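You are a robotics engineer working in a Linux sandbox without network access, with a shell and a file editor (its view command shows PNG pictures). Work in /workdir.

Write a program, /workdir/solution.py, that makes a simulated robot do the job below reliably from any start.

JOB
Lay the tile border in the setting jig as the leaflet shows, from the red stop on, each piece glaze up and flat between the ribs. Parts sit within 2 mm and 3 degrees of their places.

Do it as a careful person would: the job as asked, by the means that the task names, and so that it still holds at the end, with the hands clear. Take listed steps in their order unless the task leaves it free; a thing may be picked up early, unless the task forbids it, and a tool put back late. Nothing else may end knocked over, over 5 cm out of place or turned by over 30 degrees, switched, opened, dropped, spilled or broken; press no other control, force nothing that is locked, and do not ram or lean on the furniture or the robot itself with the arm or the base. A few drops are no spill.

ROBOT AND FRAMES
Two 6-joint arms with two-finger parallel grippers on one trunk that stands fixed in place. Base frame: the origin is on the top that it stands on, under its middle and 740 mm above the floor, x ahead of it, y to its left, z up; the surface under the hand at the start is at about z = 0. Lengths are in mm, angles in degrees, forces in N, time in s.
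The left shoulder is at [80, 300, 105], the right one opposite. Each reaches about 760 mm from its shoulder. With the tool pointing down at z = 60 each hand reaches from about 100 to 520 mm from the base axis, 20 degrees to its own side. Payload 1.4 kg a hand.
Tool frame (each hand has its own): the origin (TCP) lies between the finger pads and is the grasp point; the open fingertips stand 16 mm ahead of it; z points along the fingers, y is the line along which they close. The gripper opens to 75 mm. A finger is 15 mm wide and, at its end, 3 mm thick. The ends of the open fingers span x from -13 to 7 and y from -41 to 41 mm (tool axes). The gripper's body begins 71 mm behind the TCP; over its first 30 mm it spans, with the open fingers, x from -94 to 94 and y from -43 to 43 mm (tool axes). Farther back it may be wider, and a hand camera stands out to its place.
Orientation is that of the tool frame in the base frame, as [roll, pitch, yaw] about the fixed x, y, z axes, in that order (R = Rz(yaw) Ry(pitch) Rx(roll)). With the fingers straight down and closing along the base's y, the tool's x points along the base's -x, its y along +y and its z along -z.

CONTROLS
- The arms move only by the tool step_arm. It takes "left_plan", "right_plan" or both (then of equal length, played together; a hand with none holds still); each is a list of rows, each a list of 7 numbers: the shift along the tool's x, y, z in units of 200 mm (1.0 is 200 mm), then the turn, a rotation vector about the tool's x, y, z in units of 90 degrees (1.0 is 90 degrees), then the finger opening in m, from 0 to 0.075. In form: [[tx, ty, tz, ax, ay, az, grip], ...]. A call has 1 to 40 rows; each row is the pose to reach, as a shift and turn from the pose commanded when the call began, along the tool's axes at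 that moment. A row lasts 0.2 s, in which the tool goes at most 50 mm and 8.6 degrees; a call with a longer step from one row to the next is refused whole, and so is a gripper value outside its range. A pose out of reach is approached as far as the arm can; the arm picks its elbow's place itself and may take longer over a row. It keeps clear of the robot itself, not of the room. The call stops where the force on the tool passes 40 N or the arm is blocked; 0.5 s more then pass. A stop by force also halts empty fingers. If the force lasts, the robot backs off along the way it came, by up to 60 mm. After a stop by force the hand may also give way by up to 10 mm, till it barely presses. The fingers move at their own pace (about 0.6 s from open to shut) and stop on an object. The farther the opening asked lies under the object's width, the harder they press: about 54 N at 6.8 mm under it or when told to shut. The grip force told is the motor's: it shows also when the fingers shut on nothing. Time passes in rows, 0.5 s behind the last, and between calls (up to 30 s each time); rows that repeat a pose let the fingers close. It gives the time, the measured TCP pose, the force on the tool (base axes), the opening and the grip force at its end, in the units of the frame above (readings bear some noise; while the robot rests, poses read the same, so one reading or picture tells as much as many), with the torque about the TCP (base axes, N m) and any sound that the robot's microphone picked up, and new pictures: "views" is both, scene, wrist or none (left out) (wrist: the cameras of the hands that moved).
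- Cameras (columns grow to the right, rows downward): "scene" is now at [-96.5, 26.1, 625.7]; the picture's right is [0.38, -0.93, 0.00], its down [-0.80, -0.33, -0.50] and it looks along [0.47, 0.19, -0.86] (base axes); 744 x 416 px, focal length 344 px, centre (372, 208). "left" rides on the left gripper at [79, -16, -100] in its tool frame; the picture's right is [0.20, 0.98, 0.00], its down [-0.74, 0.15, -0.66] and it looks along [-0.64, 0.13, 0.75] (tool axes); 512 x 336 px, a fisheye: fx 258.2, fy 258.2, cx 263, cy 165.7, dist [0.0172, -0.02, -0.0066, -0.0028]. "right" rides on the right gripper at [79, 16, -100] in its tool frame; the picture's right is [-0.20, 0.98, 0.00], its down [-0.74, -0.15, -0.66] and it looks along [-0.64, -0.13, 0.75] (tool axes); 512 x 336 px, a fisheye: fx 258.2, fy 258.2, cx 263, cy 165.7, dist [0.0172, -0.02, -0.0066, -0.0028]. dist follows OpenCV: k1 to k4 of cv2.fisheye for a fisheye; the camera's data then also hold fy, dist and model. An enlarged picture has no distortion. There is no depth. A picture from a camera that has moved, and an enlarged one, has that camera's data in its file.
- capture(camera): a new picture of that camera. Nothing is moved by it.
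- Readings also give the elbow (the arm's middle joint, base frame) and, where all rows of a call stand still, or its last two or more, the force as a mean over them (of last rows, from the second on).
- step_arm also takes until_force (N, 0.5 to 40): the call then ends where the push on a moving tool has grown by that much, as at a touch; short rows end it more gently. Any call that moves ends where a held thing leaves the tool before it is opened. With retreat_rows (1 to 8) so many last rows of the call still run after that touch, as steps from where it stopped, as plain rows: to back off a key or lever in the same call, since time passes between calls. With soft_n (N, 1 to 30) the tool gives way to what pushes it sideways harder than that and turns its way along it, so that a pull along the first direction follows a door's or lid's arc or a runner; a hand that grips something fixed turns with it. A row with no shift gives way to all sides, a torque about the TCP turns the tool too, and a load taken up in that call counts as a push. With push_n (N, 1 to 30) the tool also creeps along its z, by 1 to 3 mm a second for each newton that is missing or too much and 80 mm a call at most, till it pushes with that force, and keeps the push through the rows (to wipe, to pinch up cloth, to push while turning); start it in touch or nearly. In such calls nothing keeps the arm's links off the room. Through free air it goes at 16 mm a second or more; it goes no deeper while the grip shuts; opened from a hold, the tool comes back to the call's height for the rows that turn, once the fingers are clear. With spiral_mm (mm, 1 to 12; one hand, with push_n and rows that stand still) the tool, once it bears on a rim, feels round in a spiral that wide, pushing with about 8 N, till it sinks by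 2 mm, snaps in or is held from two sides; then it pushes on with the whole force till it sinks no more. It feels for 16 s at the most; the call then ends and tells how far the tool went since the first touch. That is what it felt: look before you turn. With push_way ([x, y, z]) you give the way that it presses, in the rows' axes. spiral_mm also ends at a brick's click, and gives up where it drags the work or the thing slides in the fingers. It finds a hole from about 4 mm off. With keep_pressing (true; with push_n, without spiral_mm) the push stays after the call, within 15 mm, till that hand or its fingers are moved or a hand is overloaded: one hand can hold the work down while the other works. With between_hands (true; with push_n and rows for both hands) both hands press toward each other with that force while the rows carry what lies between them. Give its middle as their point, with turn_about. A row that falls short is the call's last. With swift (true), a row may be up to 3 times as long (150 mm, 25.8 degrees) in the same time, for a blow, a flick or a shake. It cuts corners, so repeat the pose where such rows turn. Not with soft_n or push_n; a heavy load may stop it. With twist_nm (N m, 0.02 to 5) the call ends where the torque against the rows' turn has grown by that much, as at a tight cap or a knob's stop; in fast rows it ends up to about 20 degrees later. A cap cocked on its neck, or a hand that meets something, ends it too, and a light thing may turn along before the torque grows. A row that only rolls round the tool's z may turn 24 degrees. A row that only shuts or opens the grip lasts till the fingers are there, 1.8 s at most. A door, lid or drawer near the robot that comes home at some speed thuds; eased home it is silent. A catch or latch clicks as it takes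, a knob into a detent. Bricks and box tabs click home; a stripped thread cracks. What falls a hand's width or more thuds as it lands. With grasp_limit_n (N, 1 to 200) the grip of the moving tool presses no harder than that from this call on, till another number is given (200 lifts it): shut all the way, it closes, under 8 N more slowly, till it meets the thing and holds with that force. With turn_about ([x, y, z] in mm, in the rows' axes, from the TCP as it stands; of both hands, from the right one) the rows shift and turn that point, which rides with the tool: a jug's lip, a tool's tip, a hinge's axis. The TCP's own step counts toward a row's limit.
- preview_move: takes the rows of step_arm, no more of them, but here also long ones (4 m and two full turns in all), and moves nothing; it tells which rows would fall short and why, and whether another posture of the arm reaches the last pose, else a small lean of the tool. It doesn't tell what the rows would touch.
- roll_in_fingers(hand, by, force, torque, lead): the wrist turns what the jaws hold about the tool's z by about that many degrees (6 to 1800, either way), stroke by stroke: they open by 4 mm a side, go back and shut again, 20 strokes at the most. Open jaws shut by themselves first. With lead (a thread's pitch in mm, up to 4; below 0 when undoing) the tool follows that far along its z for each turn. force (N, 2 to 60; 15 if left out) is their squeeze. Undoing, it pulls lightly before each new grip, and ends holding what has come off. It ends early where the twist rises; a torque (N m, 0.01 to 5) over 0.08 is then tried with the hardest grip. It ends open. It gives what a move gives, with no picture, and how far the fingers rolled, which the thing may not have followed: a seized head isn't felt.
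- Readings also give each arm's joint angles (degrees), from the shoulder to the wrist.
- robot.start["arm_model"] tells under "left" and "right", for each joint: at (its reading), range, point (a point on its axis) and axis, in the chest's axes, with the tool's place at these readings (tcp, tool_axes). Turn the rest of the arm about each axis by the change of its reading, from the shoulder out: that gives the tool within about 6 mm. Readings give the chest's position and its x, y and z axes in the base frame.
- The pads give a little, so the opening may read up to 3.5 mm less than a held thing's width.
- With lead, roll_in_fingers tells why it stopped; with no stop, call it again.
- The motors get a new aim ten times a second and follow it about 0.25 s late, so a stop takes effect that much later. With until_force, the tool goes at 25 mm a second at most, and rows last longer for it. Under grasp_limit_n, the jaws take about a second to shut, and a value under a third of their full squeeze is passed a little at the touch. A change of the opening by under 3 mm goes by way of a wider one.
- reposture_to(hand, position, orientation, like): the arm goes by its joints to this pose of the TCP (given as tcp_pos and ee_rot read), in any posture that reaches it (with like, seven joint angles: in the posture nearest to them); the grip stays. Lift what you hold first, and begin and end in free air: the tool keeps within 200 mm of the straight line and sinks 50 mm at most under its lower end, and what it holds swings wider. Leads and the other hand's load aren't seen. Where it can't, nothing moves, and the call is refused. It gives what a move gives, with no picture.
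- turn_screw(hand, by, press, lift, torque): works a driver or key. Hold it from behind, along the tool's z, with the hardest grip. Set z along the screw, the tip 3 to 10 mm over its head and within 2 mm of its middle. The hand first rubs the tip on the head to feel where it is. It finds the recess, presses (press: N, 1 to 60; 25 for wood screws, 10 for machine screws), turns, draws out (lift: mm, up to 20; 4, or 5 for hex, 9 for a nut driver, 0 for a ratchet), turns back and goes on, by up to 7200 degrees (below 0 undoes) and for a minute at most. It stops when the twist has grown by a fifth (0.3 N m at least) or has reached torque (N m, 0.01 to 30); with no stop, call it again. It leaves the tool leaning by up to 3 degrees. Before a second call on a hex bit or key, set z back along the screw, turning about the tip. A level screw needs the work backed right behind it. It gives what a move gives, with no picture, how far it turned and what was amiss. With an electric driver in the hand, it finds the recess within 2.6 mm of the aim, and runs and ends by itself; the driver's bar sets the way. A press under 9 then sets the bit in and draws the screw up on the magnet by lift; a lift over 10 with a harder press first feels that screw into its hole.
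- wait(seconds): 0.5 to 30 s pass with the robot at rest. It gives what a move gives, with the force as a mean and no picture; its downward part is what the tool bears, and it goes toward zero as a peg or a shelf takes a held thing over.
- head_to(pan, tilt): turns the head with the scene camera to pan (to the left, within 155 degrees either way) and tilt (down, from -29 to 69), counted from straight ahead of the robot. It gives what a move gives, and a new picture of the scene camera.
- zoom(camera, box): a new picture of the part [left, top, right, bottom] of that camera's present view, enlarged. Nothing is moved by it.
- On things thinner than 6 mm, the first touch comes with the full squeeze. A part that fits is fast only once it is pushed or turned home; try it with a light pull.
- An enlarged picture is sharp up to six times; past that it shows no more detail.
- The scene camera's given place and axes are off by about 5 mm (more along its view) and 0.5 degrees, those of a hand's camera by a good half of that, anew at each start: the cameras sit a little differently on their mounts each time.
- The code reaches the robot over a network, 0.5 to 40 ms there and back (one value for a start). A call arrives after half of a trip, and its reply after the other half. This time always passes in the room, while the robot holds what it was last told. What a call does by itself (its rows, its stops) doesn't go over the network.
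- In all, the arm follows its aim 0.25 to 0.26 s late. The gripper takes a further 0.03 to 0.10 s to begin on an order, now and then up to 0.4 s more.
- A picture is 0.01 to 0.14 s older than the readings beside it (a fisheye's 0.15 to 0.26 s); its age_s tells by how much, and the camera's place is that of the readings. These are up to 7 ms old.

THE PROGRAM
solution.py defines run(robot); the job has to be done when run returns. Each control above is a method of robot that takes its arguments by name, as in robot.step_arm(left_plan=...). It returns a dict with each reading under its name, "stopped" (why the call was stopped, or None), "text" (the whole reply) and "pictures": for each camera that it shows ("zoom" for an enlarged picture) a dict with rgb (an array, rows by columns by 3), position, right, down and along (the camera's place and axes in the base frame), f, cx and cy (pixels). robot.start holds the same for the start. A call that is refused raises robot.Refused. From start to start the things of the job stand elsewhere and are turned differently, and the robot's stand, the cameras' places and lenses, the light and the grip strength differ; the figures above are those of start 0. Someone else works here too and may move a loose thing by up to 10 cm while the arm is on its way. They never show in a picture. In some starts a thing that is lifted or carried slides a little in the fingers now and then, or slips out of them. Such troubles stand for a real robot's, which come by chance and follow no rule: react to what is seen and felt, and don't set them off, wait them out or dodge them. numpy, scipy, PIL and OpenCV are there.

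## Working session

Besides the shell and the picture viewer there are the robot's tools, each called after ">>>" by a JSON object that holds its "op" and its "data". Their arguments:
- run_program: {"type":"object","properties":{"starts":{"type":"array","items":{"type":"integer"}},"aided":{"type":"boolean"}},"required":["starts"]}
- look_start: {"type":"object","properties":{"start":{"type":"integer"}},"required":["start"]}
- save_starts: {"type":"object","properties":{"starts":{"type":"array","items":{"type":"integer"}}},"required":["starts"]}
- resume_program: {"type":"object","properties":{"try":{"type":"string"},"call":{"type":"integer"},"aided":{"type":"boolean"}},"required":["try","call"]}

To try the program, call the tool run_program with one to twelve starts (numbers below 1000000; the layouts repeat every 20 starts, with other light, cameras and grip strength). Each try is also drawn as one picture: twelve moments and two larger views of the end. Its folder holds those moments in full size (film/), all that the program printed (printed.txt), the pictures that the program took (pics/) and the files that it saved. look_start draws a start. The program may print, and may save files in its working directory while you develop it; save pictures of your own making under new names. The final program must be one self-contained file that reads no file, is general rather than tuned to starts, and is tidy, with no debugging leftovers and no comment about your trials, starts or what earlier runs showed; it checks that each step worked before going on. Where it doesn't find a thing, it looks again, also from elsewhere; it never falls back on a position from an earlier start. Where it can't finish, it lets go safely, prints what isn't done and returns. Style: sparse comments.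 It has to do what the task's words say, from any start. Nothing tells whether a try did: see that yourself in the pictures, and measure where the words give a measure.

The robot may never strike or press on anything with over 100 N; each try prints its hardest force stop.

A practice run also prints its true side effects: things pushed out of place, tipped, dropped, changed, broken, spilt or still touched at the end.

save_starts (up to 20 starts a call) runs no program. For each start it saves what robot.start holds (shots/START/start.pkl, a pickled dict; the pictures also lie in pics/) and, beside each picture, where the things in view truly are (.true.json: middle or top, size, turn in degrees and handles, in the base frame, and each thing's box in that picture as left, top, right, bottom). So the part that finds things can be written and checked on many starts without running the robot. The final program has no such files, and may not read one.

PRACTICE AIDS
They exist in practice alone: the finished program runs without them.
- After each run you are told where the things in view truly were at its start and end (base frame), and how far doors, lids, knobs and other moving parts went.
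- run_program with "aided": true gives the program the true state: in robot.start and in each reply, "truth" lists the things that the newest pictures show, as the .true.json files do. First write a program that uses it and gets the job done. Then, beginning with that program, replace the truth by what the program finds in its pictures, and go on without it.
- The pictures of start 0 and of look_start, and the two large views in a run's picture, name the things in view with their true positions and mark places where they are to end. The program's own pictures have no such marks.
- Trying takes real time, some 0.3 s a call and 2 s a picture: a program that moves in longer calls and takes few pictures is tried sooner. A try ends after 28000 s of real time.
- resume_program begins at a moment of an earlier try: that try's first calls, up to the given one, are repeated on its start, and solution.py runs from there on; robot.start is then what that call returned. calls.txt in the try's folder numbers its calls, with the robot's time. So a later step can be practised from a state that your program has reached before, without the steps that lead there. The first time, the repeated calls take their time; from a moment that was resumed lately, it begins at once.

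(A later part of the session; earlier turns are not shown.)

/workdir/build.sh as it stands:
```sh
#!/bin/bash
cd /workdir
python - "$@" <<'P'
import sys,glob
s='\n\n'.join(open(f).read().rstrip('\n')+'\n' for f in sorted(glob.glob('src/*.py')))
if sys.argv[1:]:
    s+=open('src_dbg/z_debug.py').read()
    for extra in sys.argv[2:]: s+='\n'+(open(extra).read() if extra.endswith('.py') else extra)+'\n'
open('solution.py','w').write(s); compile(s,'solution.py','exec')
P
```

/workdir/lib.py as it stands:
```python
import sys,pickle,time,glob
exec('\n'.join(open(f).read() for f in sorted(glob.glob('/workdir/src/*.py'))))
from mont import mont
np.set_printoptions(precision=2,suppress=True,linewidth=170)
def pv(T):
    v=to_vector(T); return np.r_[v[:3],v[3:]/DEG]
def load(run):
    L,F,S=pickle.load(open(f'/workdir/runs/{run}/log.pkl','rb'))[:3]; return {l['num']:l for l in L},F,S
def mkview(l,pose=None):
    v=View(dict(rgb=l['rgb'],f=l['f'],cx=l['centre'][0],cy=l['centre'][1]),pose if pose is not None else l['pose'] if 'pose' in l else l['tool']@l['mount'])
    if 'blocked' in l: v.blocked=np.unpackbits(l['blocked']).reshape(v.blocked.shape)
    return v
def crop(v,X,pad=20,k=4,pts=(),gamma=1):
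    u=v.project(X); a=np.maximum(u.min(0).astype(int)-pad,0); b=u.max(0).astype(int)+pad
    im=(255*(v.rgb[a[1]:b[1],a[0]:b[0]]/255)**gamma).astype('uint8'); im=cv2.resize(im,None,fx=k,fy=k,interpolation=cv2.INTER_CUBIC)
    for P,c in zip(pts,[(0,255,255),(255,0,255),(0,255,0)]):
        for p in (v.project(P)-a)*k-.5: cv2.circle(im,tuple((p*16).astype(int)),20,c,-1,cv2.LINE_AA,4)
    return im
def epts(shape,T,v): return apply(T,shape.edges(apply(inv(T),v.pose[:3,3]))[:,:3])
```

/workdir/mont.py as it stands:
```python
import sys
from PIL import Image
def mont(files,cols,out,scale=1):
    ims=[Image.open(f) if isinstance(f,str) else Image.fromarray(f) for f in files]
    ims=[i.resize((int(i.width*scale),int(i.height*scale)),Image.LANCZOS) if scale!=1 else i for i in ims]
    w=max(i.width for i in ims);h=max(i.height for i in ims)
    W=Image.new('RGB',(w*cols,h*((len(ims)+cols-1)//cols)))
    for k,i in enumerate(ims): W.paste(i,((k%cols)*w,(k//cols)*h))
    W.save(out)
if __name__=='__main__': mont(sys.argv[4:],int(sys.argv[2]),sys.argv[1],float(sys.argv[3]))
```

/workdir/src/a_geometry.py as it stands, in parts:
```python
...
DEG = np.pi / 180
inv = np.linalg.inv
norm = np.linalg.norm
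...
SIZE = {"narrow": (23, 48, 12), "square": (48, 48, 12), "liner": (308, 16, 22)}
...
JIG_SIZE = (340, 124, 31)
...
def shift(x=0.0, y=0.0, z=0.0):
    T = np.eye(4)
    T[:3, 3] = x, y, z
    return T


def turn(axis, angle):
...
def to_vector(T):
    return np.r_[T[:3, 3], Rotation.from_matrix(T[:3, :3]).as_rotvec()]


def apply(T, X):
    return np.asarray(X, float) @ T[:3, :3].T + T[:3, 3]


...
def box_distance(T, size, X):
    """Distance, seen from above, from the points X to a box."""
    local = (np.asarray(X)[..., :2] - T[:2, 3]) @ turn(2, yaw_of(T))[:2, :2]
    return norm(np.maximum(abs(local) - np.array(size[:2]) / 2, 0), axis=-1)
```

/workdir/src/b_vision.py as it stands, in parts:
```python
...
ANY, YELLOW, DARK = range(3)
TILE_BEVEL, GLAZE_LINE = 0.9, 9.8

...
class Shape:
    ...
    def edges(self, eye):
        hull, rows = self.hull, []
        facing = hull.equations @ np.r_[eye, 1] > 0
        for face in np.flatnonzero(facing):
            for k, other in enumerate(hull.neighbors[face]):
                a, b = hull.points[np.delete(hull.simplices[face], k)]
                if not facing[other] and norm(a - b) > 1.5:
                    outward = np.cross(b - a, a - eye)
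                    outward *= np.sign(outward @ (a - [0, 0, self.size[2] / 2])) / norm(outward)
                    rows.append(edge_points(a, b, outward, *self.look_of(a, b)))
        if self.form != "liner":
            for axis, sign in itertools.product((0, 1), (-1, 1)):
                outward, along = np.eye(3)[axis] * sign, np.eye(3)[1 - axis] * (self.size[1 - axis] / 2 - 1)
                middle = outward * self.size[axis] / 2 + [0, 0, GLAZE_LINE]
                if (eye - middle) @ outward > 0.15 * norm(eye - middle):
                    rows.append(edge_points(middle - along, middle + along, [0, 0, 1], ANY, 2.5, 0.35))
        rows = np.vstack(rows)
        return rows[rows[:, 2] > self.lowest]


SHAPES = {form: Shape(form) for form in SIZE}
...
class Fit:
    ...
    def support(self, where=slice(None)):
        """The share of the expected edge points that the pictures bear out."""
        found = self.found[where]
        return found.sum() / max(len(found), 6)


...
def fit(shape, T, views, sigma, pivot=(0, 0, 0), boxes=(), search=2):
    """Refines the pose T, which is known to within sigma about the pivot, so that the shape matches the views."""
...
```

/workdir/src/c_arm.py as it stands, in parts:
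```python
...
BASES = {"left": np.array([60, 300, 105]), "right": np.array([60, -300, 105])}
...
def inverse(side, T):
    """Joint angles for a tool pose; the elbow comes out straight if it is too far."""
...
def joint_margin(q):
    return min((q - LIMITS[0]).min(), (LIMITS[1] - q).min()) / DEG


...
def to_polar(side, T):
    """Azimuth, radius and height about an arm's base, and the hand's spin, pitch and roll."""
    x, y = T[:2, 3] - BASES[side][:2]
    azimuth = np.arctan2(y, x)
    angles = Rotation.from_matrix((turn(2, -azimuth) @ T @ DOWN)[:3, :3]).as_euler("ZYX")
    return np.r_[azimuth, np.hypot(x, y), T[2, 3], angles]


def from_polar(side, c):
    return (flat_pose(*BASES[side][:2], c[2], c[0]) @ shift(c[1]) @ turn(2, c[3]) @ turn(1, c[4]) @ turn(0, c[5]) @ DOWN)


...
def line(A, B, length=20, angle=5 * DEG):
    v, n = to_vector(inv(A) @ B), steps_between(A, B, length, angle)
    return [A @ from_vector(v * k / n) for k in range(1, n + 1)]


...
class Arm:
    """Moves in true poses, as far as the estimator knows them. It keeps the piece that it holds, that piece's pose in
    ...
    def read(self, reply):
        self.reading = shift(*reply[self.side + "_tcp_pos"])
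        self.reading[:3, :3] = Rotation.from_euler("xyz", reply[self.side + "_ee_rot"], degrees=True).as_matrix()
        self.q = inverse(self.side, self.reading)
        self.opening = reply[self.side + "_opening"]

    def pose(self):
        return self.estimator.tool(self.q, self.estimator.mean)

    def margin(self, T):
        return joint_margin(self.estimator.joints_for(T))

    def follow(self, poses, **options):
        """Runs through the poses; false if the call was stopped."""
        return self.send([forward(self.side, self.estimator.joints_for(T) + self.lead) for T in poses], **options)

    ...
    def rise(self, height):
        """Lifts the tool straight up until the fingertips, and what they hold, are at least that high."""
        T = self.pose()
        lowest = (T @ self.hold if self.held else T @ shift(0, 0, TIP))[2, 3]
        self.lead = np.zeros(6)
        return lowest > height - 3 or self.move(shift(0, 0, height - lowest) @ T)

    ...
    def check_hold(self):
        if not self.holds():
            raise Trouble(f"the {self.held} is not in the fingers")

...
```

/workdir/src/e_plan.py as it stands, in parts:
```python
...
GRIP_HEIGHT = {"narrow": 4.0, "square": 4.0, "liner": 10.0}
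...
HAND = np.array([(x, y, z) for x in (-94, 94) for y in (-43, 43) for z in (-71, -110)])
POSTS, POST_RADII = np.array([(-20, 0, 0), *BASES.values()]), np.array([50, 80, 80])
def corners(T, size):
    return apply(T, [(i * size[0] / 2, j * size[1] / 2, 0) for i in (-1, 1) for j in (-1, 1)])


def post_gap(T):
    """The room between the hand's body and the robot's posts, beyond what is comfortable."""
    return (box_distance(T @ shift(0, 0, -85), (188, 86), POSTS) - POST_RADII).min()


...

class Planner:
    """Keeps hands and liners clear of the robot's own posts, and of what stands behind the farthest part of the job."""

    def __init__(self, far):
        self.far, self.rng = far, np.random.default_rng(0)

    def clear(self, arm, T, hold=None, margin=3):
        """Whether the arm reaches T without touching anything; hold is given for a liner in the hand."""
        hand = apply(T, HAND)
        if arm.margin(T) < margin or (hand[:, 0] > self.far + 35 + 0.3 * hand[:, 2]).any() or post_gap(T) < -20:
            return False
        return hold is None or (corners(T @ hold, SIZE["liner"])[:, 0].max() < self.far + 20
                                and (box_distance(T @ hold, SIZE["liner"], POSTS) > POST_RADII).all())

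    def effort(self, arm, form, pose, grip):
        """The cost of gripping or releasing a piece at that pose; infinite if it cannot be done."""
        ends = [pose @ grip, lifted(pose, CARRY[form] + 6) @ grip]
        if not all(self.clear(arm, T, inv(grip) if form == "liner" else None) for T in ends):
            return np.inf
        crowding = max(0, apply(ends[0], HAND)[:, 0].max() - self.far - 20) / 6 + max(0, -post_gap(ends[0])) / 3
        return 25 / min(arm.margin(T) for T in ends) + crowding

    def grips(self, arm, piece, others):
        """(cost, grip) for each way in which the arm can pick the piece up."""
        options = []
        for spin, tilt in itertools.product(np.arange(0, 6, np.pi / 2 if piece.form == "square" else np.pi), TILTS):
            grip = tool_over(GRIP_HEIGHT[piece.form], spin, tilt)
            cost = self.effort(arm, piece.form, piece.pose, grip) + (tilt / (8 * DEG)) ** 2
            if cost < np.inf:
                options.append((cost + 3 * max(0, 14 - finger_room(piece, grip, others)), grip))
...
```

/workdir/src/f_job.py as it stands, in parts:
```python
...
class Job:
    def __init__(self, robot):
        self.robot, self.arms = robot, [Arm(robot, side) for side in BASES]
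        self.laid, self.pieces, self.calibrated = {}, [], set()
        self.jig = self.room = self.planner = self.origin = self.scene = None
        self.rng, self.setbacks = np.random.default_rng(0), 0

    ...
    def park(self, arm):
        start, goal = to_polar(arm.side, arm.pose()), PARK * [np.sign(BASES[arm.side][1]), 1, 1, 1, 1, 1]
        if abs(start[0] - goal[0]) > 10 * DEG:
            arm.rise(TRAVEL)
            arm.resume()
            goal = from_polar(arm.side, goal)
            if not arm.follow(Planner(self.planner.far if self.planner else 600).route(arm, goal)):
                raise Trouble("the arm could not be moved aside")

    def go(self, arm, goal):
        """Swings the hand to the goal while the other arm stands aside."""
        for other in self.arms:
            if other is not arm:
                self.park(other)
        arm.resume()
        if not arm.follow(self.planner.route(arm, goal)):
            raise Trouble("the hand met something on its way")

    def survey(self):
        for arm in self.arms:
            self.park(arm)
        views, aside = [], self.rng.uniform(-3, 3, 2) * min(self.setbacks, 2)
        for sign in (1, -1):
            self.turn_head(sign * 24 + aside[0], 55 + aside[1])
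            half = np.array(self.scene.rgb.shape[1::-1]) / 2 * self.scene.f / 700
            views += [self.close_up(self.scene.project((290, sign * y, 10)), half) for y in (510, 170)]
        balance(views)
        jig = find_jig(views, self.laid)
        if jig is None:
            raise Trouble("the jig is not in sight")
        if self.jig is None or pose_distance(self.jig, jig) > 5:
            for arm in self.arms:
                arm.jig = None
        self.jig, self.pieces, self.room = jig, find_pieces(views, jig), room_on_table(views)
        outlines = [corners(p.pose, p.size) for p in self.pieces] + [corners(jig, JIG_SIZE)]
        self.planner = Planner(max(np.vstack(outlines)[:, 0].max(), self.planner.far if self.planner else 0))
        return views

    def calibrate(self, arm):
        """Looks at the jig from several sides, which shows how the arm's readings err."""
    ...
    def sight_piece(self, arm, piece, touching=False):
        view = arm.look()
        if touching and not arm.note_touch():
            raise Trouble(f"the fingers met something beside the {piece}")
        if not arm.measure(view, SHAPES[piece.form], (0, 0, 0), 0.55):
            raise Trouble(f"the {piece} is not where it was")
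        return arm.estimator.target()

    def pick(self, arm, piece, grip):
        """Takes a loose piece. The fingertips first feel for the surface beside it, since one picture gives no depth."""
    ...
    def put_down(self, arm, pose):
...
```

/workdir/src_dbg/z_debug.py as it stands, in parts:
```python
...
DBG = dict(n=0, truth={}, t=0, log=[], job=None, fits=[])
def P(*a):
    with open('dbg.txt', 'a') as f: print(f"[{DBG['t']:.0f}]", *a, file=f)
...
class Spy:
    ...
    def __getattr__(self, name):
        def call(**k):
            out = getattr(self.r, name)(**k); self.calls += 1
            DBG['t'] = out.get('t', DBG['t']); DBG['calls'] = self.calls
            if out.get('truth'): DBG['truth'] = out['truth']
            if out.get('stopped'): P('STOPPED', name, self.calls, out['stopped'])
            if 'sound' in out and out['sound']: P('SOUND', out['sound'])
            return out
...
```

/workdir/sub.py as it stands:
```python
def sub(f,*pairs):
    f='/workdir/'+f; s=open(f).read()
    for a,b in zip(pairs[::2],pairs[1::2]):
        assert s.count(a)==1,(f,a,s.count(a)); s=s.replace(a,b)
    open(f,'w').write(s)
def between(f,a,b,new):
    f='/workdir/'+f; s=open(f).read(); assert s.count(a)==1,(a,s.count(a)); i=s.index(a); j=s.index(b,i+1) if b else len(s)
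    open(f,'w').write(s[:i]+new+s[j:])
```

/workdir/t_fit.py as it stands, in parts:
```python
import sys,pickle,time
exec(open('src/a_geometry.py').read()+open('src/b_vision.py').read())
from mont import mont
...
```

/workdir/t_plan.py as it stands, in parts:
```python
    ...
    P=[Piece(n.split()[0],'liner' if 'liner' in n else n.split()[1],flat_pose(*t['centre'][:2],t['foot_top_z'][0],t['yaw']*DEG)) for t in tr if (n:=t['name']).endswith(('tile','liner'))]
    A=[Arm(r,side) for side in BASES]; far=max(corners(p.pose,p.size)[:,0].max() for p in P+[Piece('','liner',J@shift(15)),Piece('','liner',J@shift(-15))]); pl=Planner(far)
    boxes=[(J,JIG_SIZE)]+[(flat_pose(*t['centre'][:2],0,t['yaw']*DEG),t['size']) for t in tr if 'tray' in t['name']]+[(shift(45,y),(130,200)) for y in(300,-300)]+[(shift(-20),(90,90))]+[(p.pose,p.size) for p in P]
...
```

View /workdir/v/a.png

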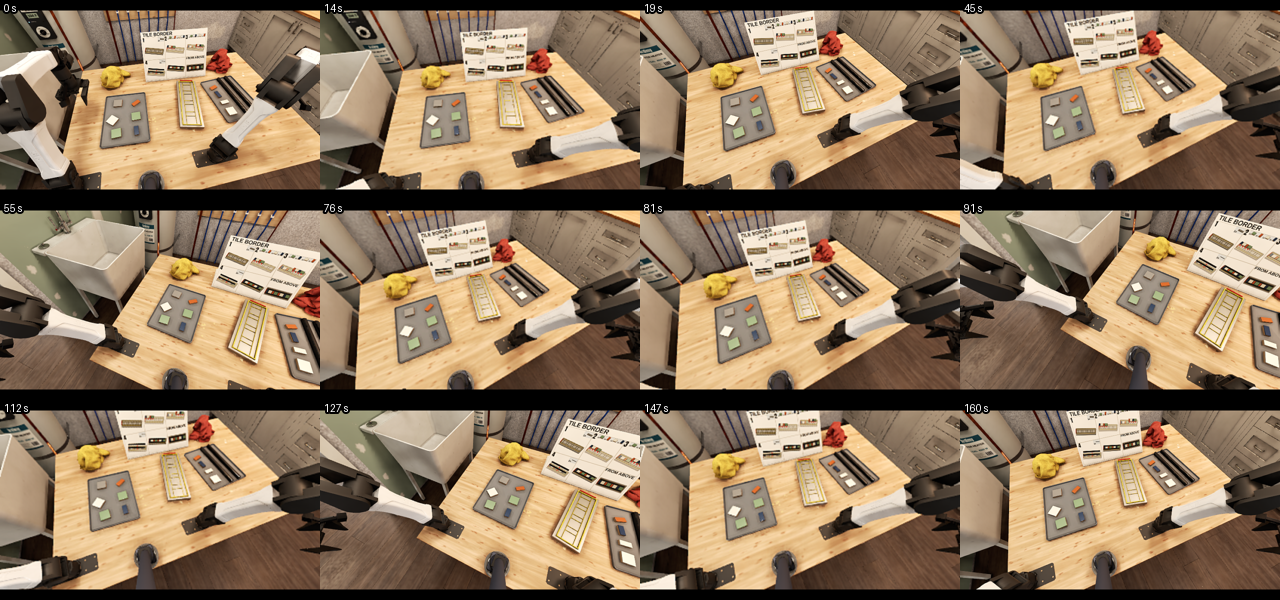

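```bash
cd /workdir && cat > /tmp/e4.py <<'E'
exec(open('/workdir/sub.py').read())
sub('src/b_vision.py','''        rows = np.vstack(rows)
        return rows[rows[:, 2] > self.lowest]''','''        rows = np.vstack(rows)
        rays = rows[:, :3] - eye
        grazing = (abs(rays[:, 0]) > GRAZE * norm(rays, axis=1)) & (self.form == "liner")
        return rows[(rows[:, 2] > self.lowest) & ~grazing]''',
'TILE_BEVEL, GLAZE_LINE = 0.9, 9.8','TILE_BEVEL, GLAZE_LINE, GRAZE = 0.9, 9.8, 0.78')
E
python /tmp/e4.py; cat > /tmp/t3.py <<'E'
exec(open('/workdir/lib.py').read())
for s in (1,2,3,5,8,9,12,14):
    L,F,S=load(f'018_start{s}'); n=0
    for f in F:
        if f[1]!='liner' or len(f[4])>1: continue
        n+=1
        if n>4: break
        v=mkview(L[f[0]],f[4][0][1]); out=[]
        for GRAZE in (1,.85,.78,.7):
            R=fit(SHAPES['liner'],f[3],[v],f[5],f[6],f[7],f[8]); out.append('%.2f/%2d %s'%(R.support(),len(R.found),pv(inv(f[3])@R.pose)[[1,2,5]].round(1)))
        print(s,f[0],*['%-28s'%o for o in out])
for s in range(20):
    st=pickle.load(open(f'shots/{s}/start.pkl','rb'))
    class R: start=st
    print(s,[(to_polar(side,Arm(R,side).reading)/[DEG,1,1,DEG,DEG,DEG])[:4].round() for side in BASES])
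E
python /tmp/t3.py
```

```text
1 61 0.60/68 [ 3.6 -1.3 -0. ]     0.85/40 [ 4.  -0.5 -0. ]     0.97/29 [ 3.9 -0.5 -0.1]     1.00/21 [ 3.9 -0.5 -0.1]    
1 62 0.48/44 [-0.1 -0.1  0.1]     0.68/22 [-0.2 -0.  -0. ]     0.50/16 [-0.  0.  0.]        0.54/13 [-0.  0.  0.]       
1 63 0.60/67 [ 3.4 -1.9  0. ]     0.82/40 [ 3.8 -0.5  0. ]     0.93/29 [ 3.7 -0.5  0. ]     1.00/21 [ 3.7 -0.5  0. ]    
1 64 0.52/46 [ 0.1 -0.1 -0. ]     0.67/24 [ 0.  -0.1 -0.1]     0.59/17 [ 0.1 -0.1 -0.1]     0.57/14 [ 0.2 -0.  -0. ]    
2 61 0.43/67 [-4.1 -0.5 -0.4]     0.76/38 [-4.1 -0.5 -0.4]     0.93/27 [-4.1 -0.5 -0.4]     1.00/20 [-4.1 -0.5 -0.4]    
2 62 0.45/67 [-4.2 -0.5 -0.4]     0.79/38 [-4.3 -0.5 -0.4]     0.93/27 [-4.3 -0.5 -0.4]     1.00/20 [-4.2 -0.5 -0.4]    
2 63 0.33/67 [-3.9  0.7 -0.4]     0.65/31 [-5.8 -0.8 -0.6]     0.67/21 [-5.9 -0.8 -0.5]     0.53/15 [-4.9 -0.8 -0.4]    
2 64 0.36/67 [-5.8 -0.9 -0.3]     0.66/38 [-6.  -0.4 -0.3]     0.78/27 [-6.1 -0.3 -0.2]     0.70/20 [-5.9 -0.5 -0.3]    
3 67 0.70/66 [ 0.8 -2.3  0.1]     0.82/55 [ 0.8 -2.2  0.1]     0.75/36 [-0.7  0.1  0.4]     0.78/27 [-0.6  0.   0.3]    
3 68 0.42/40 [-0.4 -0.1 -0.2]     0.68/25 [-0.4 -0.1 -0.2]     0.85/20 [-0.4 -0.1 -0.2]     0.88/17 [-0.4 -0.1 -0.2]    
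3 69 0.69/67 [ 0.6 -1.8  0.1]     0.77/56 [ 0.6 -2.   0.1]     0.69/36 [-0.9  0.1  0.4]     0.59/27 [-0.7  0.   0.2]    
3 70 0.41/41 [-0.6 -0.1 -0.1]     0.68/25 [-0.6 -0.1 -0.1]     0.85/20 [-0.6 -0.1 -0.1]     0.88/17 [-0.6 -0.1 -0.1]    
5 67 0.75/59 [-3.9  0.1 -0.2]     0.75/59 [-3.9  0.1 -0.2]     0.75/59 [-3.9  0.1 -0.2]     0.87/47 [-3.9  0.1 -0.2]    
5 68 0.71/28 [ 0.6 -0.   0.1]     0.71/28 [ 0.6 -0.   0.1]     0.71/28 [ 0.6 -0.   0.1]     0.70/27 [ 0.5 -0.   0.1]    
5 69 0.64/70 [ 5.6 -2.  -0. ]     0.64/70 [ 5.6 -2.  -0. ]     0.64/70 [ 5.6 -2.  -0. ]     0.71/48 [ 4.3  0.1 -0.1]    
5 70 0.70/27 [-1.4 -0.2  0.1]     0.70/27 [-1.4 -0.2  0.1]     0.70/27 [-1.4 -0.2  0.1]     0.73/26 [-1.4 -0.2  0.1]    
8 64 0.88/50 [-10.2   0.1  -0.4]  0.88/50 [-10.2   0.1  -0.4]  0.88/50 [-10.2   0.1  -0.4]  0.88/50 [-10.2   0.1  -0.4] 
8 65 0.74/31 [ 0.2 -0.   0. ]     0.74/31 [ 0.2 -0.   0. ]     0.74/31 [ 0.2 -0.   0. ]     0.74/31 [ 0.2 -0.   0. ]    
8 66 0.55/69 [-3.   0.1  1. ]     0.60/40 [-2.4  0.3  1.1]     0.72/29 [-2.4  0.2  1.1]     0.77/22 [-2.4  0.1  1.1]    
8 67 0.41/46 [-0.6  0.1 -0.1]     0.76/21 [-0.6  0.1 -0.1]     0.81/16 [-0.6  0.1 -0.1]     0.92/13 [-0.6  0.1 -0.1]    
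9 67 0.80/49 [-3.2  0.1 -0.1]     0.80/49 [-3.2  0.1 -0.1]     0.80/49 [-3.2  0.1 -0.1]     0.80/49 [-3.2  0.1 -0.1]    
9 68 0.81/27 [ 0.7 -0.1  0. ]     0.81/27 [ 0.7 -0.1  0. ]     0.81/27 [ 0.7 -0.1  0. ]     0.81/27 [ 0.7 -0.1  0. ]    
9 75 0.75/67 [-3.8 -1.8  0.3]     0.85/54 [-3.7 -1.7  0.3]     0.94/36 [-2.5  0.1  0.4]     0.93/27 [-2.5  0.1  0.4]    
9 76 0.35/48 [ 0.1  0.  -0.2]     0.57/28 [ 0.2 -0.  -0.1]     0.73/22 [ 0.2 -0.  -0.1]     0.82/17 [ 0.2 -0.  -0.1]    
12 66 0.94/70 [ 0.3 -2.3 -0.6]     0.94/70 [ 0.3 -2.3 -0.6]     0.93/44 [-0.7 -0.2 -0.6]     1.00/35 [-0.7 -0.2 -0.6]    
12 67 0.54/48 [ 0.6 -0.1 -0.4]     0.54/35 [-0.3 -0.1 -0. ]     0.63/27 [ 0.1 -0.1 -0.4]     0.48/21 [ 0.3 -0.1 -0.2]    
12 68 0.94/71 [ 0.4 -1.7 -0.6]     0.94/71 [ 0.4 -1.7 -0.6]     0.93/44 [-0.6 -0.2 -0.5]     1.00/35 [-0.7 -0.1 -0.5]    
12 69 0.51/49 [ 0.7 -0.1 -0.6]     0.54/35 [-0.1 -0.1 -0.1]     0.59/27 [ 0.3 -0.1 -0.4]     0.48/21 [ 0.4 -0.1 -0.2]    
14 64 0.82/68 [ 2.1 -1.1 -0.7]     0.92/52 [ 2.1 -1.3 -0.7]     0.91/35 [ 2.8 -0.2 -0.6]     0.88/26 [ 2.9 -0.3 -0.6]    
14 65 0.30/43 [ 0.1 -0.  -0. ]     0.62/26 [-0.1 -0.1 -0.1]     0.76/21 [-0.1 -0.1 -0.1]     0.67/15 [ 0.1 -0.  -0.1]    
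14 66 0.79/67 [ 1.9 -1.  -0.6]     0.82/51 [ 2.1 -1.1 -0.6]     0.88/34 [ 2.7 -0.4 -0.5]     0.89/27 [ 2.8 -0.3 -0.5]    
14 67 0.28/46 [ 0.3 -0.  -0.1]     0.81/26 [-0.  -0.1 -0.2]     0.76/21 [ 0.  -0.1 -0.2]     0.73/15 [ 0.1 -0.1 -0.1]    
0 [array([ -1., 336., 113.,   1.]), array([  0., 338., 120.,  -1.])]
1 [array([ 69., 352., 114., -69.]), array([  0., 337., 122.,  -1.])]
2 [array([ 69., 351., 117., -69.]), array([  1., 338., 124.,  -1.])]
3 [array([ 69., 349., 114., -68.]), array([  0., 337., 121.,  -0.])]
4 [array([ -0., 338., 114.,   0.]), array([  1., 338., 120.,  -1.])]
5 [array([ 69., 351., 114., -68.]), array([  1., 337., 122.,  -1.])]
6 [array([ -0., 335., 114.,   1.]), array([-69., 352., 120.,  69.])]
7 [array([ -1., 338., 102.,   1.]), array([  1., 338., 121.,  -1.])]
8 [array([ 69., 352., 114., -68.]), array([  1., 338., 121.,  -0.])]
9 [array([ 69., 352., 114., -69.]), array([  0., 338., 122.,  -1.])]
10 [array([ 68., 260., 127., -68.]), array([  0., 339., 127.,   0.])]
11 [array([ 69., 351., 113., -69.]), array([  0., 338., 121.,  -0.])]
12 [array([ 69., 351., 118., -68.]), array([  1., 339., 120.,  -1.])]
13 [array([ -1., 336., 112.,   0.]), array([  1., 338., 119.,  -1.])]
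14 [array([ -1., 335., 114.,   1.]), array([  1., 338., 121.,  -1.])]
15 [array([ 69., 349., 110., -69.]), array([  0., 338., 121.,  -1.])]
16 [array([ -1., 337., 106.,   0.]), array([  1., 338., 119.,  -1.])]
17 [array([ 69., 352., 113., -69.]), array([  1., 338., 121.,  -0.])]
18 [array([ 69., 352., 113., -69.]), array([  0., 338., 120.,  -1.])]
19 [array([ -0., 338., 112.,   0.]), array([  1., 338., 119.,  -1.])]
```

```bash
cd /workdir && cat > /tmp/e5.py <<'E'
exec(open('/workdir/sub.py').read())
between('src/e_plan.py','class Planner:','    def effort(','''class Planner:
    """Keeps hands and liners clear of the robot's own posts, and of whatever stands behind and beside the job."""

    def __init__(self):
        self.outline, self.far, self.rng = np.zeros((1, 3)), 500, np.random.default_rng(0)

    def include(self, points):
        self.outline = np.r_[self.outline, points]
        self.far = self.outline[:, 0].max()

    def clear(self, arm, T, hold=None, margin=3):
        """Whether the arm reaches T without touching anything; hold is given for a liner in the hand."""
        hand, y = apply(T, HAND), self.outline[:, 1]
        behind = hand[:, 0] > self.far + 35 + 0.3 * hand[:, 2]
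        beside = (hand[:, 1] < y.min() - 120) | (hand[:, 1] > y.max() + 120)
        stretched = norm((hand - BASES[arm.side])[:, :2], axis=1) > 465
        if arm.margin(T) < margin or (behind | beside & stretched).any() or post_gap(T) < -20:
            return False
        return hold is None or (corners(T @ hold, SIZE["liner"])[:, 0].max() < self.far + 20
                                and (box_distance(T @ hold, SIZE["liner"], POSTS) > POST_RADII).all())

''')
sub('src/f_job.py','''        outlines = [corners(p.pose, p.size) for p in self.pieces] + [corners(jig, JIG_SIZE)]
        self.planner = Planner(max(np.vstack(outlines)[:, 0].max(), self.planner.far if self.planner else 0))''',
'''        self.planner.include(np.vstack([corners(p.pose, p.size) for p in self.pieces] + [corners(jig, JIG_SIZE)]))''',
'Planner(self.planner.far if self.planner else 600).route','self.planner.route',
'self.jig = self.room = self.planner = self.origin = self.scene = None','self.jig = self.room = self.origin = self.scene = None\n        self.planner = Planner()',
'(0, 0, 0), 0.55):','(0, 0, 0), 0.4 if touching else 0.55):')
sub('t_plan.py','pl=Planner(far)','pl=Planner(); pl.include(np.vstack([corners(p.pose,p.size) for p in P]+[corners(J,JIG_SIZE)]))')
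sub('src_dbg/z_debug.py',"            if 'sound' in out","            if name != 'preview_move' and ('short' in out['text'] or 'reach' in out['text']): P('TEXT', self.calls, out['text'][:400].replace('\\n', ' | '))\n            DBG['last'] = out\n            if 'sound' in out")
E
python /tmp/e5.py; cat > /tmp/x1.py <<'E'
def _run(robot):
    job = Job(robot); job.survey(); arm = job.arms[0]
    if abs(job.jig[0,3]-306)<12:
        job.go(arm, from_polar('left', [-30*DEG, 260, 80, 0, 0, 0]))
        for z in (42,):
          for r in (200, 170, 150, 130, 110):
            line_=[]
            for spin in range(-90, 136, 45):
                T = from_polar('left', [-40*DEG, r, z, spin*DEG, 0, 0])
                row = to_vector(inv(arm.command) @ T) / np.repeat([200, 90 * DEG], 3)
                o = robot.preview_move(left_plan=[[*map(float,row), .075]])
                P(r, spin, 'gap %.0f margin %.0f' % (post_gap(T), joint_margin(inverse('left', T))), o['text'][:260].replace('\n',' | '))
        T = from_polar('left', [-40*DEG, 100, 60, 0, 0, 0]); arm.follow(line(arm.pose(), T)); P(DBG['last']['text'][:700]); P({k:v for k,v in DBG['last'].items() if k not in ('text','pictures','truth')})
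        return
    job.calibrate(arm)
    def tr(): return [(t['centre'], t['foot_top_z'], t['tilt']) for t in DBG['truth'] if 'liner' in t['name'] and t['centre'][2] > 25]
    for rep, h in enumerate((10, 10, 4, 10, 4, 10)):
      try:
        GRIP_HEIGHT['liner'] = h
        p = max([p for p in job.pieces if p.form == 'liner'], key=lambda p: p.pose[1, 3])
        c, g = min(job.planner.grips(arm, p, job.pieces), key=lambda o: o[0])
        job.pick(arm, p, g); arm.rise(56); arm.check_hold()
        A = arm.pose()
        for k in range(6):
            job.go(arm, shift(-30 * (k % 2 == 0), 120 * (k % 2 == 0)) @ A @ turn(2, 0))
            P('  shuttle', h, k, 'open %.1f' % arm.opening)
        robot.capture(camera='left'); P(tr(), pv(arm.pose() @ arm.hold))
        job.put_down(arm, job.origin)
      except Trouble:
        arm.held = None; job.survey()
E
./build.sh dbg /tmp/x1.py
```

```text
(no output)
```

>>> {"op": "run_program", "data": {"starts": [17,5,0], "aided": true}}

```text
start 17: the program ran to its end; ended at 43 s after 46 calls; force stops 0; side effects: none; picture: runs/019_start17/film.png
truly, at the start (base frame, mm): setting jig middle [306.0, 195.0, 16.0], turned -2.0 degrees; blue narrow tile middle [204.0, 506.0, 10.0], turned -94.0 degrees; white square tile middle [302.0, 574.0, 10.0], turned -95.0 degrees; orange narrow tile middle [425.0, -50.0, 10.0], turned -88.0 degrees; green square tile middle [216.0, 605.0, 10.0], turned -92.0 degrees; orange narrow tile middle [393.0, 482.0, 10.0], turned -99.0 degrees; white square tile middle [225.0, -53.0, 10.0], turned -93.0 degrees; blue narrow tile middle [360.0, -32.0, 10.0], turned 40.0 degrees; green square tile middle [299.0, 499.0, 10.0], turned -98.0 degrees; black pencil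 liner middle [325.0, -127.0, 15.0], turned 0.0 degrees; black pencil liner middle [327.0, -277.0, 11.0], turned 5.0 degrees; grey tile tray middle [305.0, 549.0, 7.0], turned -97.0 degrees; grey trim tray middle [325.0, -115.0, 7.0], turned -90.0 degrees; grey square tile middle [405.0, 582.0, 10.0], turned -100.0 degrees; red t-shirt middle [620.0, -181.0, 34.0]; white narrow tile middle [291.0, -55.0, 10.0], turned 0.0 degrees
truly, at the end (base frame, mm): setting jig middle [306.0, 195.0, 16.0], turned -2.0 degrees; blue narrow tile middle [204.0, 506.0, 10.0], turned -94.0 degrees; white square tile middle [302.0, 574.0, 10.0], turned -95.0 degrees; orange narrow tile middle [425.0, -50.0, 10.0], turned -88.0 degrees; green square tile middle [216.0, 605.0, 10.0], turned -92.0 degrees; orange narrow tile middle [393.0, 482.0, 10.0], turned -99.0 degrees; white square tile middle [225.0, -53.0, 10.0], turned -93.0 degrees; blue narrow tile middle [360.0, -32.0, 10.0], turned 40.0 degrees; green square tile middle [299.0, 499.0, 10.0], turned -98.0 degrees; black pencil liner middle [325.0, -127.0, 15.0], turned 0.0 degrees; black pencil liner middle [327.0, -277.0, 11.0], turned 5.0 degrees; white narrow tile middle [291.0, -55.0, 10.0], turned 0.0 degrees; grey tile tray middle [305.0, 549.0, 7.0], turned -97.0 degrees; grey trim tray middle [325.0, -115.0, 7.0], turned -90.0 degrees; grey square tile middle [405.0, 582.0, 10.0], turned -100.0 degrees; tile border leaflet middle [622.0, 228.0, 133.0], turned -95.0 degrees

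start 5: the program ran to its end; ended at 271 s after 153 calls; force stops 0; side effects: none; picture: runs/019_start5/film.png
truly, at the start (base frame, mm): setting jig middle [326.0, 185.0, 16.0], turned 44.0 degrees; blue narrow tile middle [212.0, 486.0, 10.0], turned -86.0 degrees; white square tile middle [313.0, 610.0, 10.0], turned -179.0 degrees; orange narrow tile middle [425.0, -50.0, 10.0], turned -88.0 degrees; green square tile middle [210.0, 586.0, 10.0], turned -84.0 degrees; orange narrow tile middle [408.0, 481.0, 10.0], turned -170.0 degrees; white square tile middle [225.0, -53.0, 10.0], turned -93.0 degrees; blue narrow tile middle [355.0, -50.0, 10.0], turned -86.0 degrees; green square tile middle [307.0, 493.0, 10.0], turned -90.0 degrees; black pencil liner middle [325.0, -127.0, 15.0], turned 0.0 degrees; black pencil liner middle [340.0, -309.0, 11.0], turned -158.0 degrees; grey tile tray middle [306.0, 543.0, 7.0], turned -89.0 degrees; grey trim tray middle [325.0, -115.0, 7.0], turned -90.0 degrees; grey square tile middle [400.0, 590.0, 10.0], turned -92.0 degrees; red t-shirt middle [620.0, -181.0, 34.0]; white narrow tile middle [291.0, -55.0, 10.0], turned 0.0 degrees
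truly, at the end (base frame, mm): setting jig middle [326.0, 185.0, 16.0], turned 44.0 degrees; blue narrow tile middle [212.0, 486.0, 10.0], turned -86.0 degrees; white square tile middle [313.0, 610.0, 10.0], turned -179.0 degrees; orange narrow tile middle [425.0, -50.0, 10.0], turned -88.0 degrees; green square tile middle [210.0, 586.0, 10.0], turned -84.0 degrees; orange narrow tile middle [408.0, 481.0, 10.0], turned -170.0 degrees; white square tile middle [225.0, -53.0, 10.0], turned -93.0 degrees; blue narrow tile middle [355.0, -50.0, 10.0], turned -86.0 degrees; green square tile middle [307.0, 493.0, 10.0], turned -90.0 degrees; black pencil liner middle [334.0, -131.0, 20.0], turned 2.0 degrees; black pencil liner middle [340.0, -309.0, 11.0], turned -158.0 degrees; grey trim tray middle [325.0, -115.0, 7.0], turned -90.0 degrees; white narrow tile middle [291.0, -55.0, 10.0], turned 0.0 degrees; red t-shirt middle [620.0, -181.0, 34.0]; tile border leaflet middle [614.0, 191.0, 133.0], turned -92.0 degrees
Traceback (most recent call last):
  File "solution.py", line 1500, in run
    try: _run(Spy(robot))
         ~~~~^^^^^^^^^^^^
  File "solution.py", line 1525, in _run
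    c, g = min(job.planner.grips(arm, p, job.pieces), key=lambda o: o[0])
           ~~~^^^^^^^^^^^^^^^^^^^^^^^^^^^^^^^^^^^^^^^^^^^^^^^^^^^^^^^^^^^
ValueError: min() iterable argument is empty

start 0: the program ran to its end; ended at 392 s after 223 calls; force stops 0; side effects: tb liner0 broken; picture: runs/019_start0/film.png
truly, at the start (base frame, mm): setting jig middle [270.0, 210.0, 16.0], turned -90.0 degrees; blue narrow tile middle [176.0, 543.0, 10.0], turned 31.0 degrees; white square tile middle [271.0, 617.0, 10.0], turned -117.0 degrees; orange narrow tile middle [371.0, -56.0, 10.0], turned -89.0 degrees; green square tile middle [179.0, 635.0, 10.0], turned 26.0 degrees; orange narrow tile middle [366.0, 526.0, 10.0], turned -92.0 degrees; white square tile middle [171.0, -54.0, 10.0], turned -94.0 degrees; blue narrow tile middle [301.0, -54.0, 10.0], turned -87.0 degrees; green square tile middle [271.0, 531.0, 10.0], turned -91.0 degrees; black pencil liner middle [269.0, -131.0, 15.0], turned -1.0 degrees; black pencil liner middle [268.0, -185.0, 15.0], turned -1.0 degrees; tile border leaflet middle [590.0, 255.0, 133.0], turned -91.0 degrees; red t-shirt middle [570.0, -181.0, 34.0]; grey trim tray middle [270.0, -119.0, 7.0], turned -91.0 degrees; white narrow tile middle [237.0, -58.0, 10.0], turned -1.0 degrees; grey tile tray middle [271.0, 581.0, 7.0], turned -90.0 degrees
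truly, at the end (base frame, mm): setting jig middle [270.0, 210.0, 16.0], turned -90.0 degrees; orange narrow tile middle [371.0, -56.0, 10.0], turned -89.0 degrees; white square tile middle [171.0, -54.0, 10.0], turned -94.0 degrees; blue narrow tile middle [301.0, -54.0, 10.0], turned -87.0 degrees; black pencil liner middle [-12659.0, -9002.0, -60734.0], turned 131.0 degrees; black pencil liner middle [269.0, -185.0, 15.0], turned -2.0 degrees; grey trim tray middle [270.0, -119.0, 7.0], turned -91.0 degrees; white narrow tile middle [237.0, -58.0, 10.0], turned -1.0 degrees; red t-shirt middle [570.0, -181.0, 34.0]
```

```bash
cd /workdir && cut -c1-330 runs/019_start17/dbg.txt | awk 'NR>1' | grep -v "All rows\|every row" | sed -n '1,2p;13,40p' | cut -c1-260 | awk '!s[substr($0,40,60)]++'; for s in 5 0; do echo "--$s"; grep -vE "fit#|settle|mount|calibr|locate" runs/019_start$s/dbg.txt | cut -c1-170 | awk '/shuttle/{printf "%s ", $6; next}{print}' | head -60; done
```

```text
[41] 200 135 gap 29 margin -7 left hand would fall short: row 1 (row 1: joint 6 at its end (1 is at the shoulder); short by 4.0 mm and 5.0 degrees; no clear posture reaches the last pose from here; it does with the tool turned by [-15.0, -1.0, 0.0] degrees abo
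[41] 170 135 gap 2 margin -4 left hand would fall short: row 1 (row 1: joint 6 at its end (1 is at the shoulder); short by 4.0 mm and 3.0 degrees; no clear posture reaches the last pose from here; it does with the tool turned by [-11.0, 10.0, 0.0] degrees abou
[43] t: 42.9
left_joint angles: [34.6, -17.4, 0.0, 132.6, 64.9, 89.5, -2.6]
left hand out of reach, approached as far as the arm can: row 7 (row 7: the arm would meet the robot's body; short by 8.0 mm and 0.0 degrees)
right_joint angles: [-129.8, 27.5, 0.0, 68.5, 83.6, 90.5, 0.3]
[43] {'stopped': None, 't': 42.9, 'left_tcp_pos': [178.7, 218.6, 66.9], 'left_ee_rot': [-179.5, 0.0, 142.7], 'left_ft_force': [0.9, 0.7, -1.0], 'left_torque': [-0.02, 0.0, -0.02], 'left_opening': 75.1, 'left_finger_force': 0.0, 'left_joint angles': [34.6, -17.
--5
[19] survey jig [322.43 190.36] 44 far 488 black liner 337,-303,0; black liner 328,-123,4; white square 229,-48,4; white narrow 294,-50,4; white square 311,614,4; grey sq
[90] PICK call 32 left black liner [ 327.92 -122.73    4.  ] spin 180 tilt 16
[102]   touch 3.8 1
[107] grasped 15.6 hold [-0.5  -0.    0.19  0.   -0.12  0.  ]
15.6 15.6 15.6 15.6 15.6 15.6 [121] [([321.0, -122.0, 47.0], [29.0, 66.0], 3)] [ 323.5  -120.73   39.38    1.56    2.64   -0.94]
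[121] PUT call 49 [ 329.61 -125.33    5.64]
[133]   sink 3 [ 0.52  1.18 -1.24 -0.37  0.21  0.18]
[136] PICK call 61 left black liner [ 329.85 -126.69    5.64] spin 180 tilt 16
[144]   touch 0.3 1
[150] grasped 15.5 hold [ 0.35  0.    0.16  0.   -0.03 -0.  ]
15.5 15.5 15.5 15.5 15.5 15.5 [164] [([318.0, -118.0, 46.0], [27.0, 64.0], 3)] [ 320.21 -117.09   36.54    1.95    2.85   -0.98]
[164] PUT call 80 [ 329.86 -126.1     5.83]
[174]   sink 2 [ 0.98  1.56 -0.02 -0.1   0.35 -0.26]
[177] PICK call 90 left black liner [ 330.95 -127.72    5.83] spin 180 tilt 16
[183]   touch -0.2 1
[187] grasped 15.6 hold [-0.39  0.   -0.41  0.   -0.12  0.  ]
15.6 15.6 15.6 15.6 15.6 15.6 [202] [([321.0, -120.0, 48.0], [29.0, 68.0], 4)] [ 321.9  -118.59   39.5     2.04    3.24   -0.87]
[202] PUT call 106 [ 330.96 -127.02    5.69]
[214]   sink 3 [ 5.17  1.78 -5.12 -0.5   1.13 -0.26]
[217] PICK call 118 left black liner [ 334.92 -129.01    5.69] spin 180 tilt 16
[224]   touch 1.8 1
[227] grasped 15.8 hold [ 0.12  0.    0.71  0.   -0.16  0.  ]
[232] TEXT 127 t: 231.5 | left_tcp_pos: [320.5, 9.3, 66.5] | left_ee_rot: [-175.7, -13.3, 2.8] | left_ft_force: [-0.5, 1.2, -3.0] | left_torque: [0.03, -0.05, 0.04] | lef
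15.7 15.7 15.7 15.7 15.7 15.7 [247] [([330.0, -118.0, 49.0], [23.0, 74.0], 6)] [ 353.9  -118.17   41.44    2.07    1.51    1.75]
[247] PUT call 133 [ 357.53 -132.16    5.28]
[268]   sink 3 [ 0.94 -1.25 -5.61 -0.68  0.47 -1.89]
[271] Traceback (most recent call last):
  File "solution.py", line 1500, in run
    try: _run(Spy(robot))
         ~~~~^^^^^^^^^^^^
  File "solution.py", line 1525, in _run
    c, g = min(job.planner.grips(arm, p, job.pieces), key=lambda o: o[0])
           ~~~^^^^^^^^^^^^^^^^^^^^^^^^^^^^^^^^^^^^^^^^^^^^^^^^^^^^^^^^^^^
ValueError: min() iterable argument is empty

[271] calls 153 looks 18 real 541 cpu 26
--0
[20] survey jig [266.56 212.39] -90 far 422 black liner 267,-181,4; black liner 268,-127,4; white narrow 236,-54,4; white square 170,-50,4; white square 266,621,4; grey s
[82] PICK call 30 left black liner [ 268.09 -126.83    4.  ] spin 0 tilt 8
[103]   touch 3.3 1
[108] grasped 15.6 hold [-0.21  0.   -0.52  0.    0.09  0.  ]
15.6 15.6 15.6 15.6 15.6 15.6 [122] [([267.0, -124.0, 49.0], [32.0, 66.0], 3)] [ 264.6  -121.83   40.65    2.84   -2.49  178.61]
[122] PUT call 50 [ 268.04 -129.19    5.88]
[134]   sink 3 [ 0.66  1.35 -1.39 -0.28  0.18 -0.18]
[137] PICK call 62 left black liner [ 268.55 -130.68    5.88] spin 0 tilt 8
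[143]   touch 1.9 1
[152] grasped 15.6 hold [-0.33  0.    0.61  0.   -0.11  0.  ]
15.6 15.6 15.6 15.6 15.6 15.6 [167] [([267.0, -126.0, 49.0], [34.0, 65.0], 3)] [ 276.87 -126.92   40.48    2.32   -2.71  177.87]
[167] PUT call 82 [ 281.06 -133.34    5.93]
[179]   sink 3 [ 1.04  0.28 -0.15 -0.41  0.53 -0.05]
[183] PICK call 94 left black liner [ 282.32 -133.85    5.93] spin 0 tilt 8
[190]   touch 0.0 1
[195] grasped 15.7 hold [ 0.16  0.    0.22  0.   -0.12  0.  ]
15.7 15.7 15.7 15.7 15.7 15.7 [209] [([268.0, -125.0, 50.0], [34.0, 66.0], 3)] [ 278.57 -125.77   40.26    2.62   -2.88  177.95]
[209] PUT call 112 [ 282.32 -133.63    5.92]
[222]   sink 3 [-0.18  0.16 -0.49 -0.41  0.27 -0.05]
[225] PICK call 124 left black liner [ 282.17 -133.93    5.92] spin 0 tilt 8
[232]   touch -0.1 1
[241] grasped 15.8 hold [ 0.2   0.   -0.73  0.   -0.13  0.  ]
15.8 15.8 15.8 15.8 15.8 15.8 [255] [([270.0, -127.0, 53.0], [38.0, 68.0], 2)] [ 281.07 -127.73   43.27    2.04   -2.84  178.45]
[255] PUT call 145 [ 282.19 -133.36    5.79]
[266]   sink 3 [ 1.36  0.58  0.02 -0.31  0.32 -0.25]
[269] PICK call 156 left black liner [ 283.67 -134.11    5.79] spin 0 tilt 8
[275]   touch 1.0 1
[283] grasped 15.6 hold [ 0.31  0.   -0.37  0.   -0.09  0.  ]
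15.6 15.6 15.6 15.6 15.6 15.6 [298] [([268.0, -126.0, 50.0], [34.0, 65.0], 3)] [ 288.02 -127.66   39.91    2.48   -2.9   178.14]
[298] PUT call 175 [ 292.5  -135.15    5.65]
[300] TROUBLE the black liner cannot be made out in the fingers call 178 pic 21
[321] survey jig [266.61 212.36] -90 far 422 black liner 267,-181,4; white narrow 236,-54,4; white square 170,-50,4; white square 266,621,4; grey square 362,631,4; green 
[321] PICK call 189 left black liner [ 267.01 -180.77    4.  ] spin 0 tilt 24
[357]   touch 3.6 1
[363] grasped 15.4 hold [0.22 0.   0.25 0.   0.22 0.  ]
15.4 15.4 15.4 15.4 15.4 15.4 [377] [([260.0, -180.0, 47.0], [29.0, 64.0], 3)] [ 259.42 -179.39   38.85    3.37   -2.88  177.23]
[377] PUT call 211 [ 266.82 -184.19    6.73]
[389]   sink 3 [ 0.26  0.59 -1.01 -0.59  0.19 -0.17]
[392] calls 223 looks 24 real 770 cpu 42
```

```bash
cd /workdir && grep gap runs/019_start17/dbg.txt | sed -E 's/left hand would fall short: row 1 \(row 1: //; s/; no clear.*//' | cut -c5-120; grep TEXT runs/019_start5/dbg.txt | cut -c1-500; sed -n '80,86p' runs/018_start17/calls.txt
```

```text
 200 -90 gap 77 margin 31 every row is in reach
 200 -45 gap 29 margin 32 every row is in reach
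 200 0 gap 26 margin 32 every row is in reach
 200 45 gap 29 margin 32 every row is in reach
 200 90 gap 77 margin 31 every row is in reach
 200 135 gap 29 margin -7 joint 6 at its end (1 is at the shoulder); short by 4.0 mm and 5.0 degrees
 170 -90 gap 47 margin 28 every row is in reach
 170 -45 gap 2 margin 30 every row is in reach
 170 0 gap -4 margin 31 every row is in reach
 170 45 gap 2 margin 30 every row is in reach
 170 90 gap 47 margin 28 every row is in reach
 170 135 gap 2 margin -4 joint 6 at its end (1 is at the shoulder); short by 4.0 mm and 3.0 degrees
 150 -90 gap 27 margin 26 every row is in reach
 150 -45 gap -16 margin 29 every row is in reach
 150 0 gap -24 margin 30 the arm would meet the robot's body; short by 8.0 mm and 1.0 degrees
 150 45 gap -16 margin 29 every row is in reach
 150 90 gap 27 margin 26 every row is in reach
 150 135 gap -16 margin -2 the arm would meet the robot's body; short by 10.0 mm and 10.0 degrees
 130 -90 gap 7 margin 24 every row is in reach
 130 -45 gap -31 margin 27 every row is in reach
 130 0 gap -44 margin 28 the arm would meet the robot's body; short by 28.0 mm and 2.0 degrees
 130 45 gap -31 margin 27 every row is in reach
 130 90 gap 7 margin 24 every row is in reach
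 130 135 gap -31 margin 0 the arm would meet the robot's body; short by 19.0 mm and 16.0 degrees
 110 -90 gap -13 margin 21 the arm would meet the robot's body; short by 21.0 mm and 14.0 degrees
 110 -45 gap -45 margin 25 the arm would meet the robot's body; short by 10.0 mm and 3.0 degrees
 110 0 gap -64 margin 26 the arm would meet the robot's body; short by 47.0 mm and 3.0 degrees
 110 45 gap -45 margin 25 every row is in reach
 110 90 gap -13 margin 21 the arm would meet the robot's body; short by 23.0 mm and 12.0 degrees
 110 135 gap -45 margin 5 the arm would meet the robot's body; short by 30.0 mm and 24.0 degrees
[232] TEXT 127 t: 231.5 | left_tcp_pos: [320.5, 9.3, 66.5] | left_ee_rot: [-175.7, -13.3, 2.8] | left_ft_force: [-0.5, 1.2, -3.0] | left_torque: [0.03, -0.05, 0.04] | left_opening: 15.7 | left_finger_force: 37.9 | left_joint angles: [59.6, 19.6, 0.0, 98.4, 59.6, 103.8, -117.4] | left_elbow: [113.7, 205.5, 354.2] | left hand out of reach, approached as far as the arm can: row 8 (row 8: joint 6 at its end (1 is at the shoulder); sh
80 188.0 s step_arm
81 192.0 s step_arm
82 192.9 s step_arm
83 192.9 s zoom
84 197.9 s step_arm
85 199.9 s step_arm
86 199.9 s zoom
```

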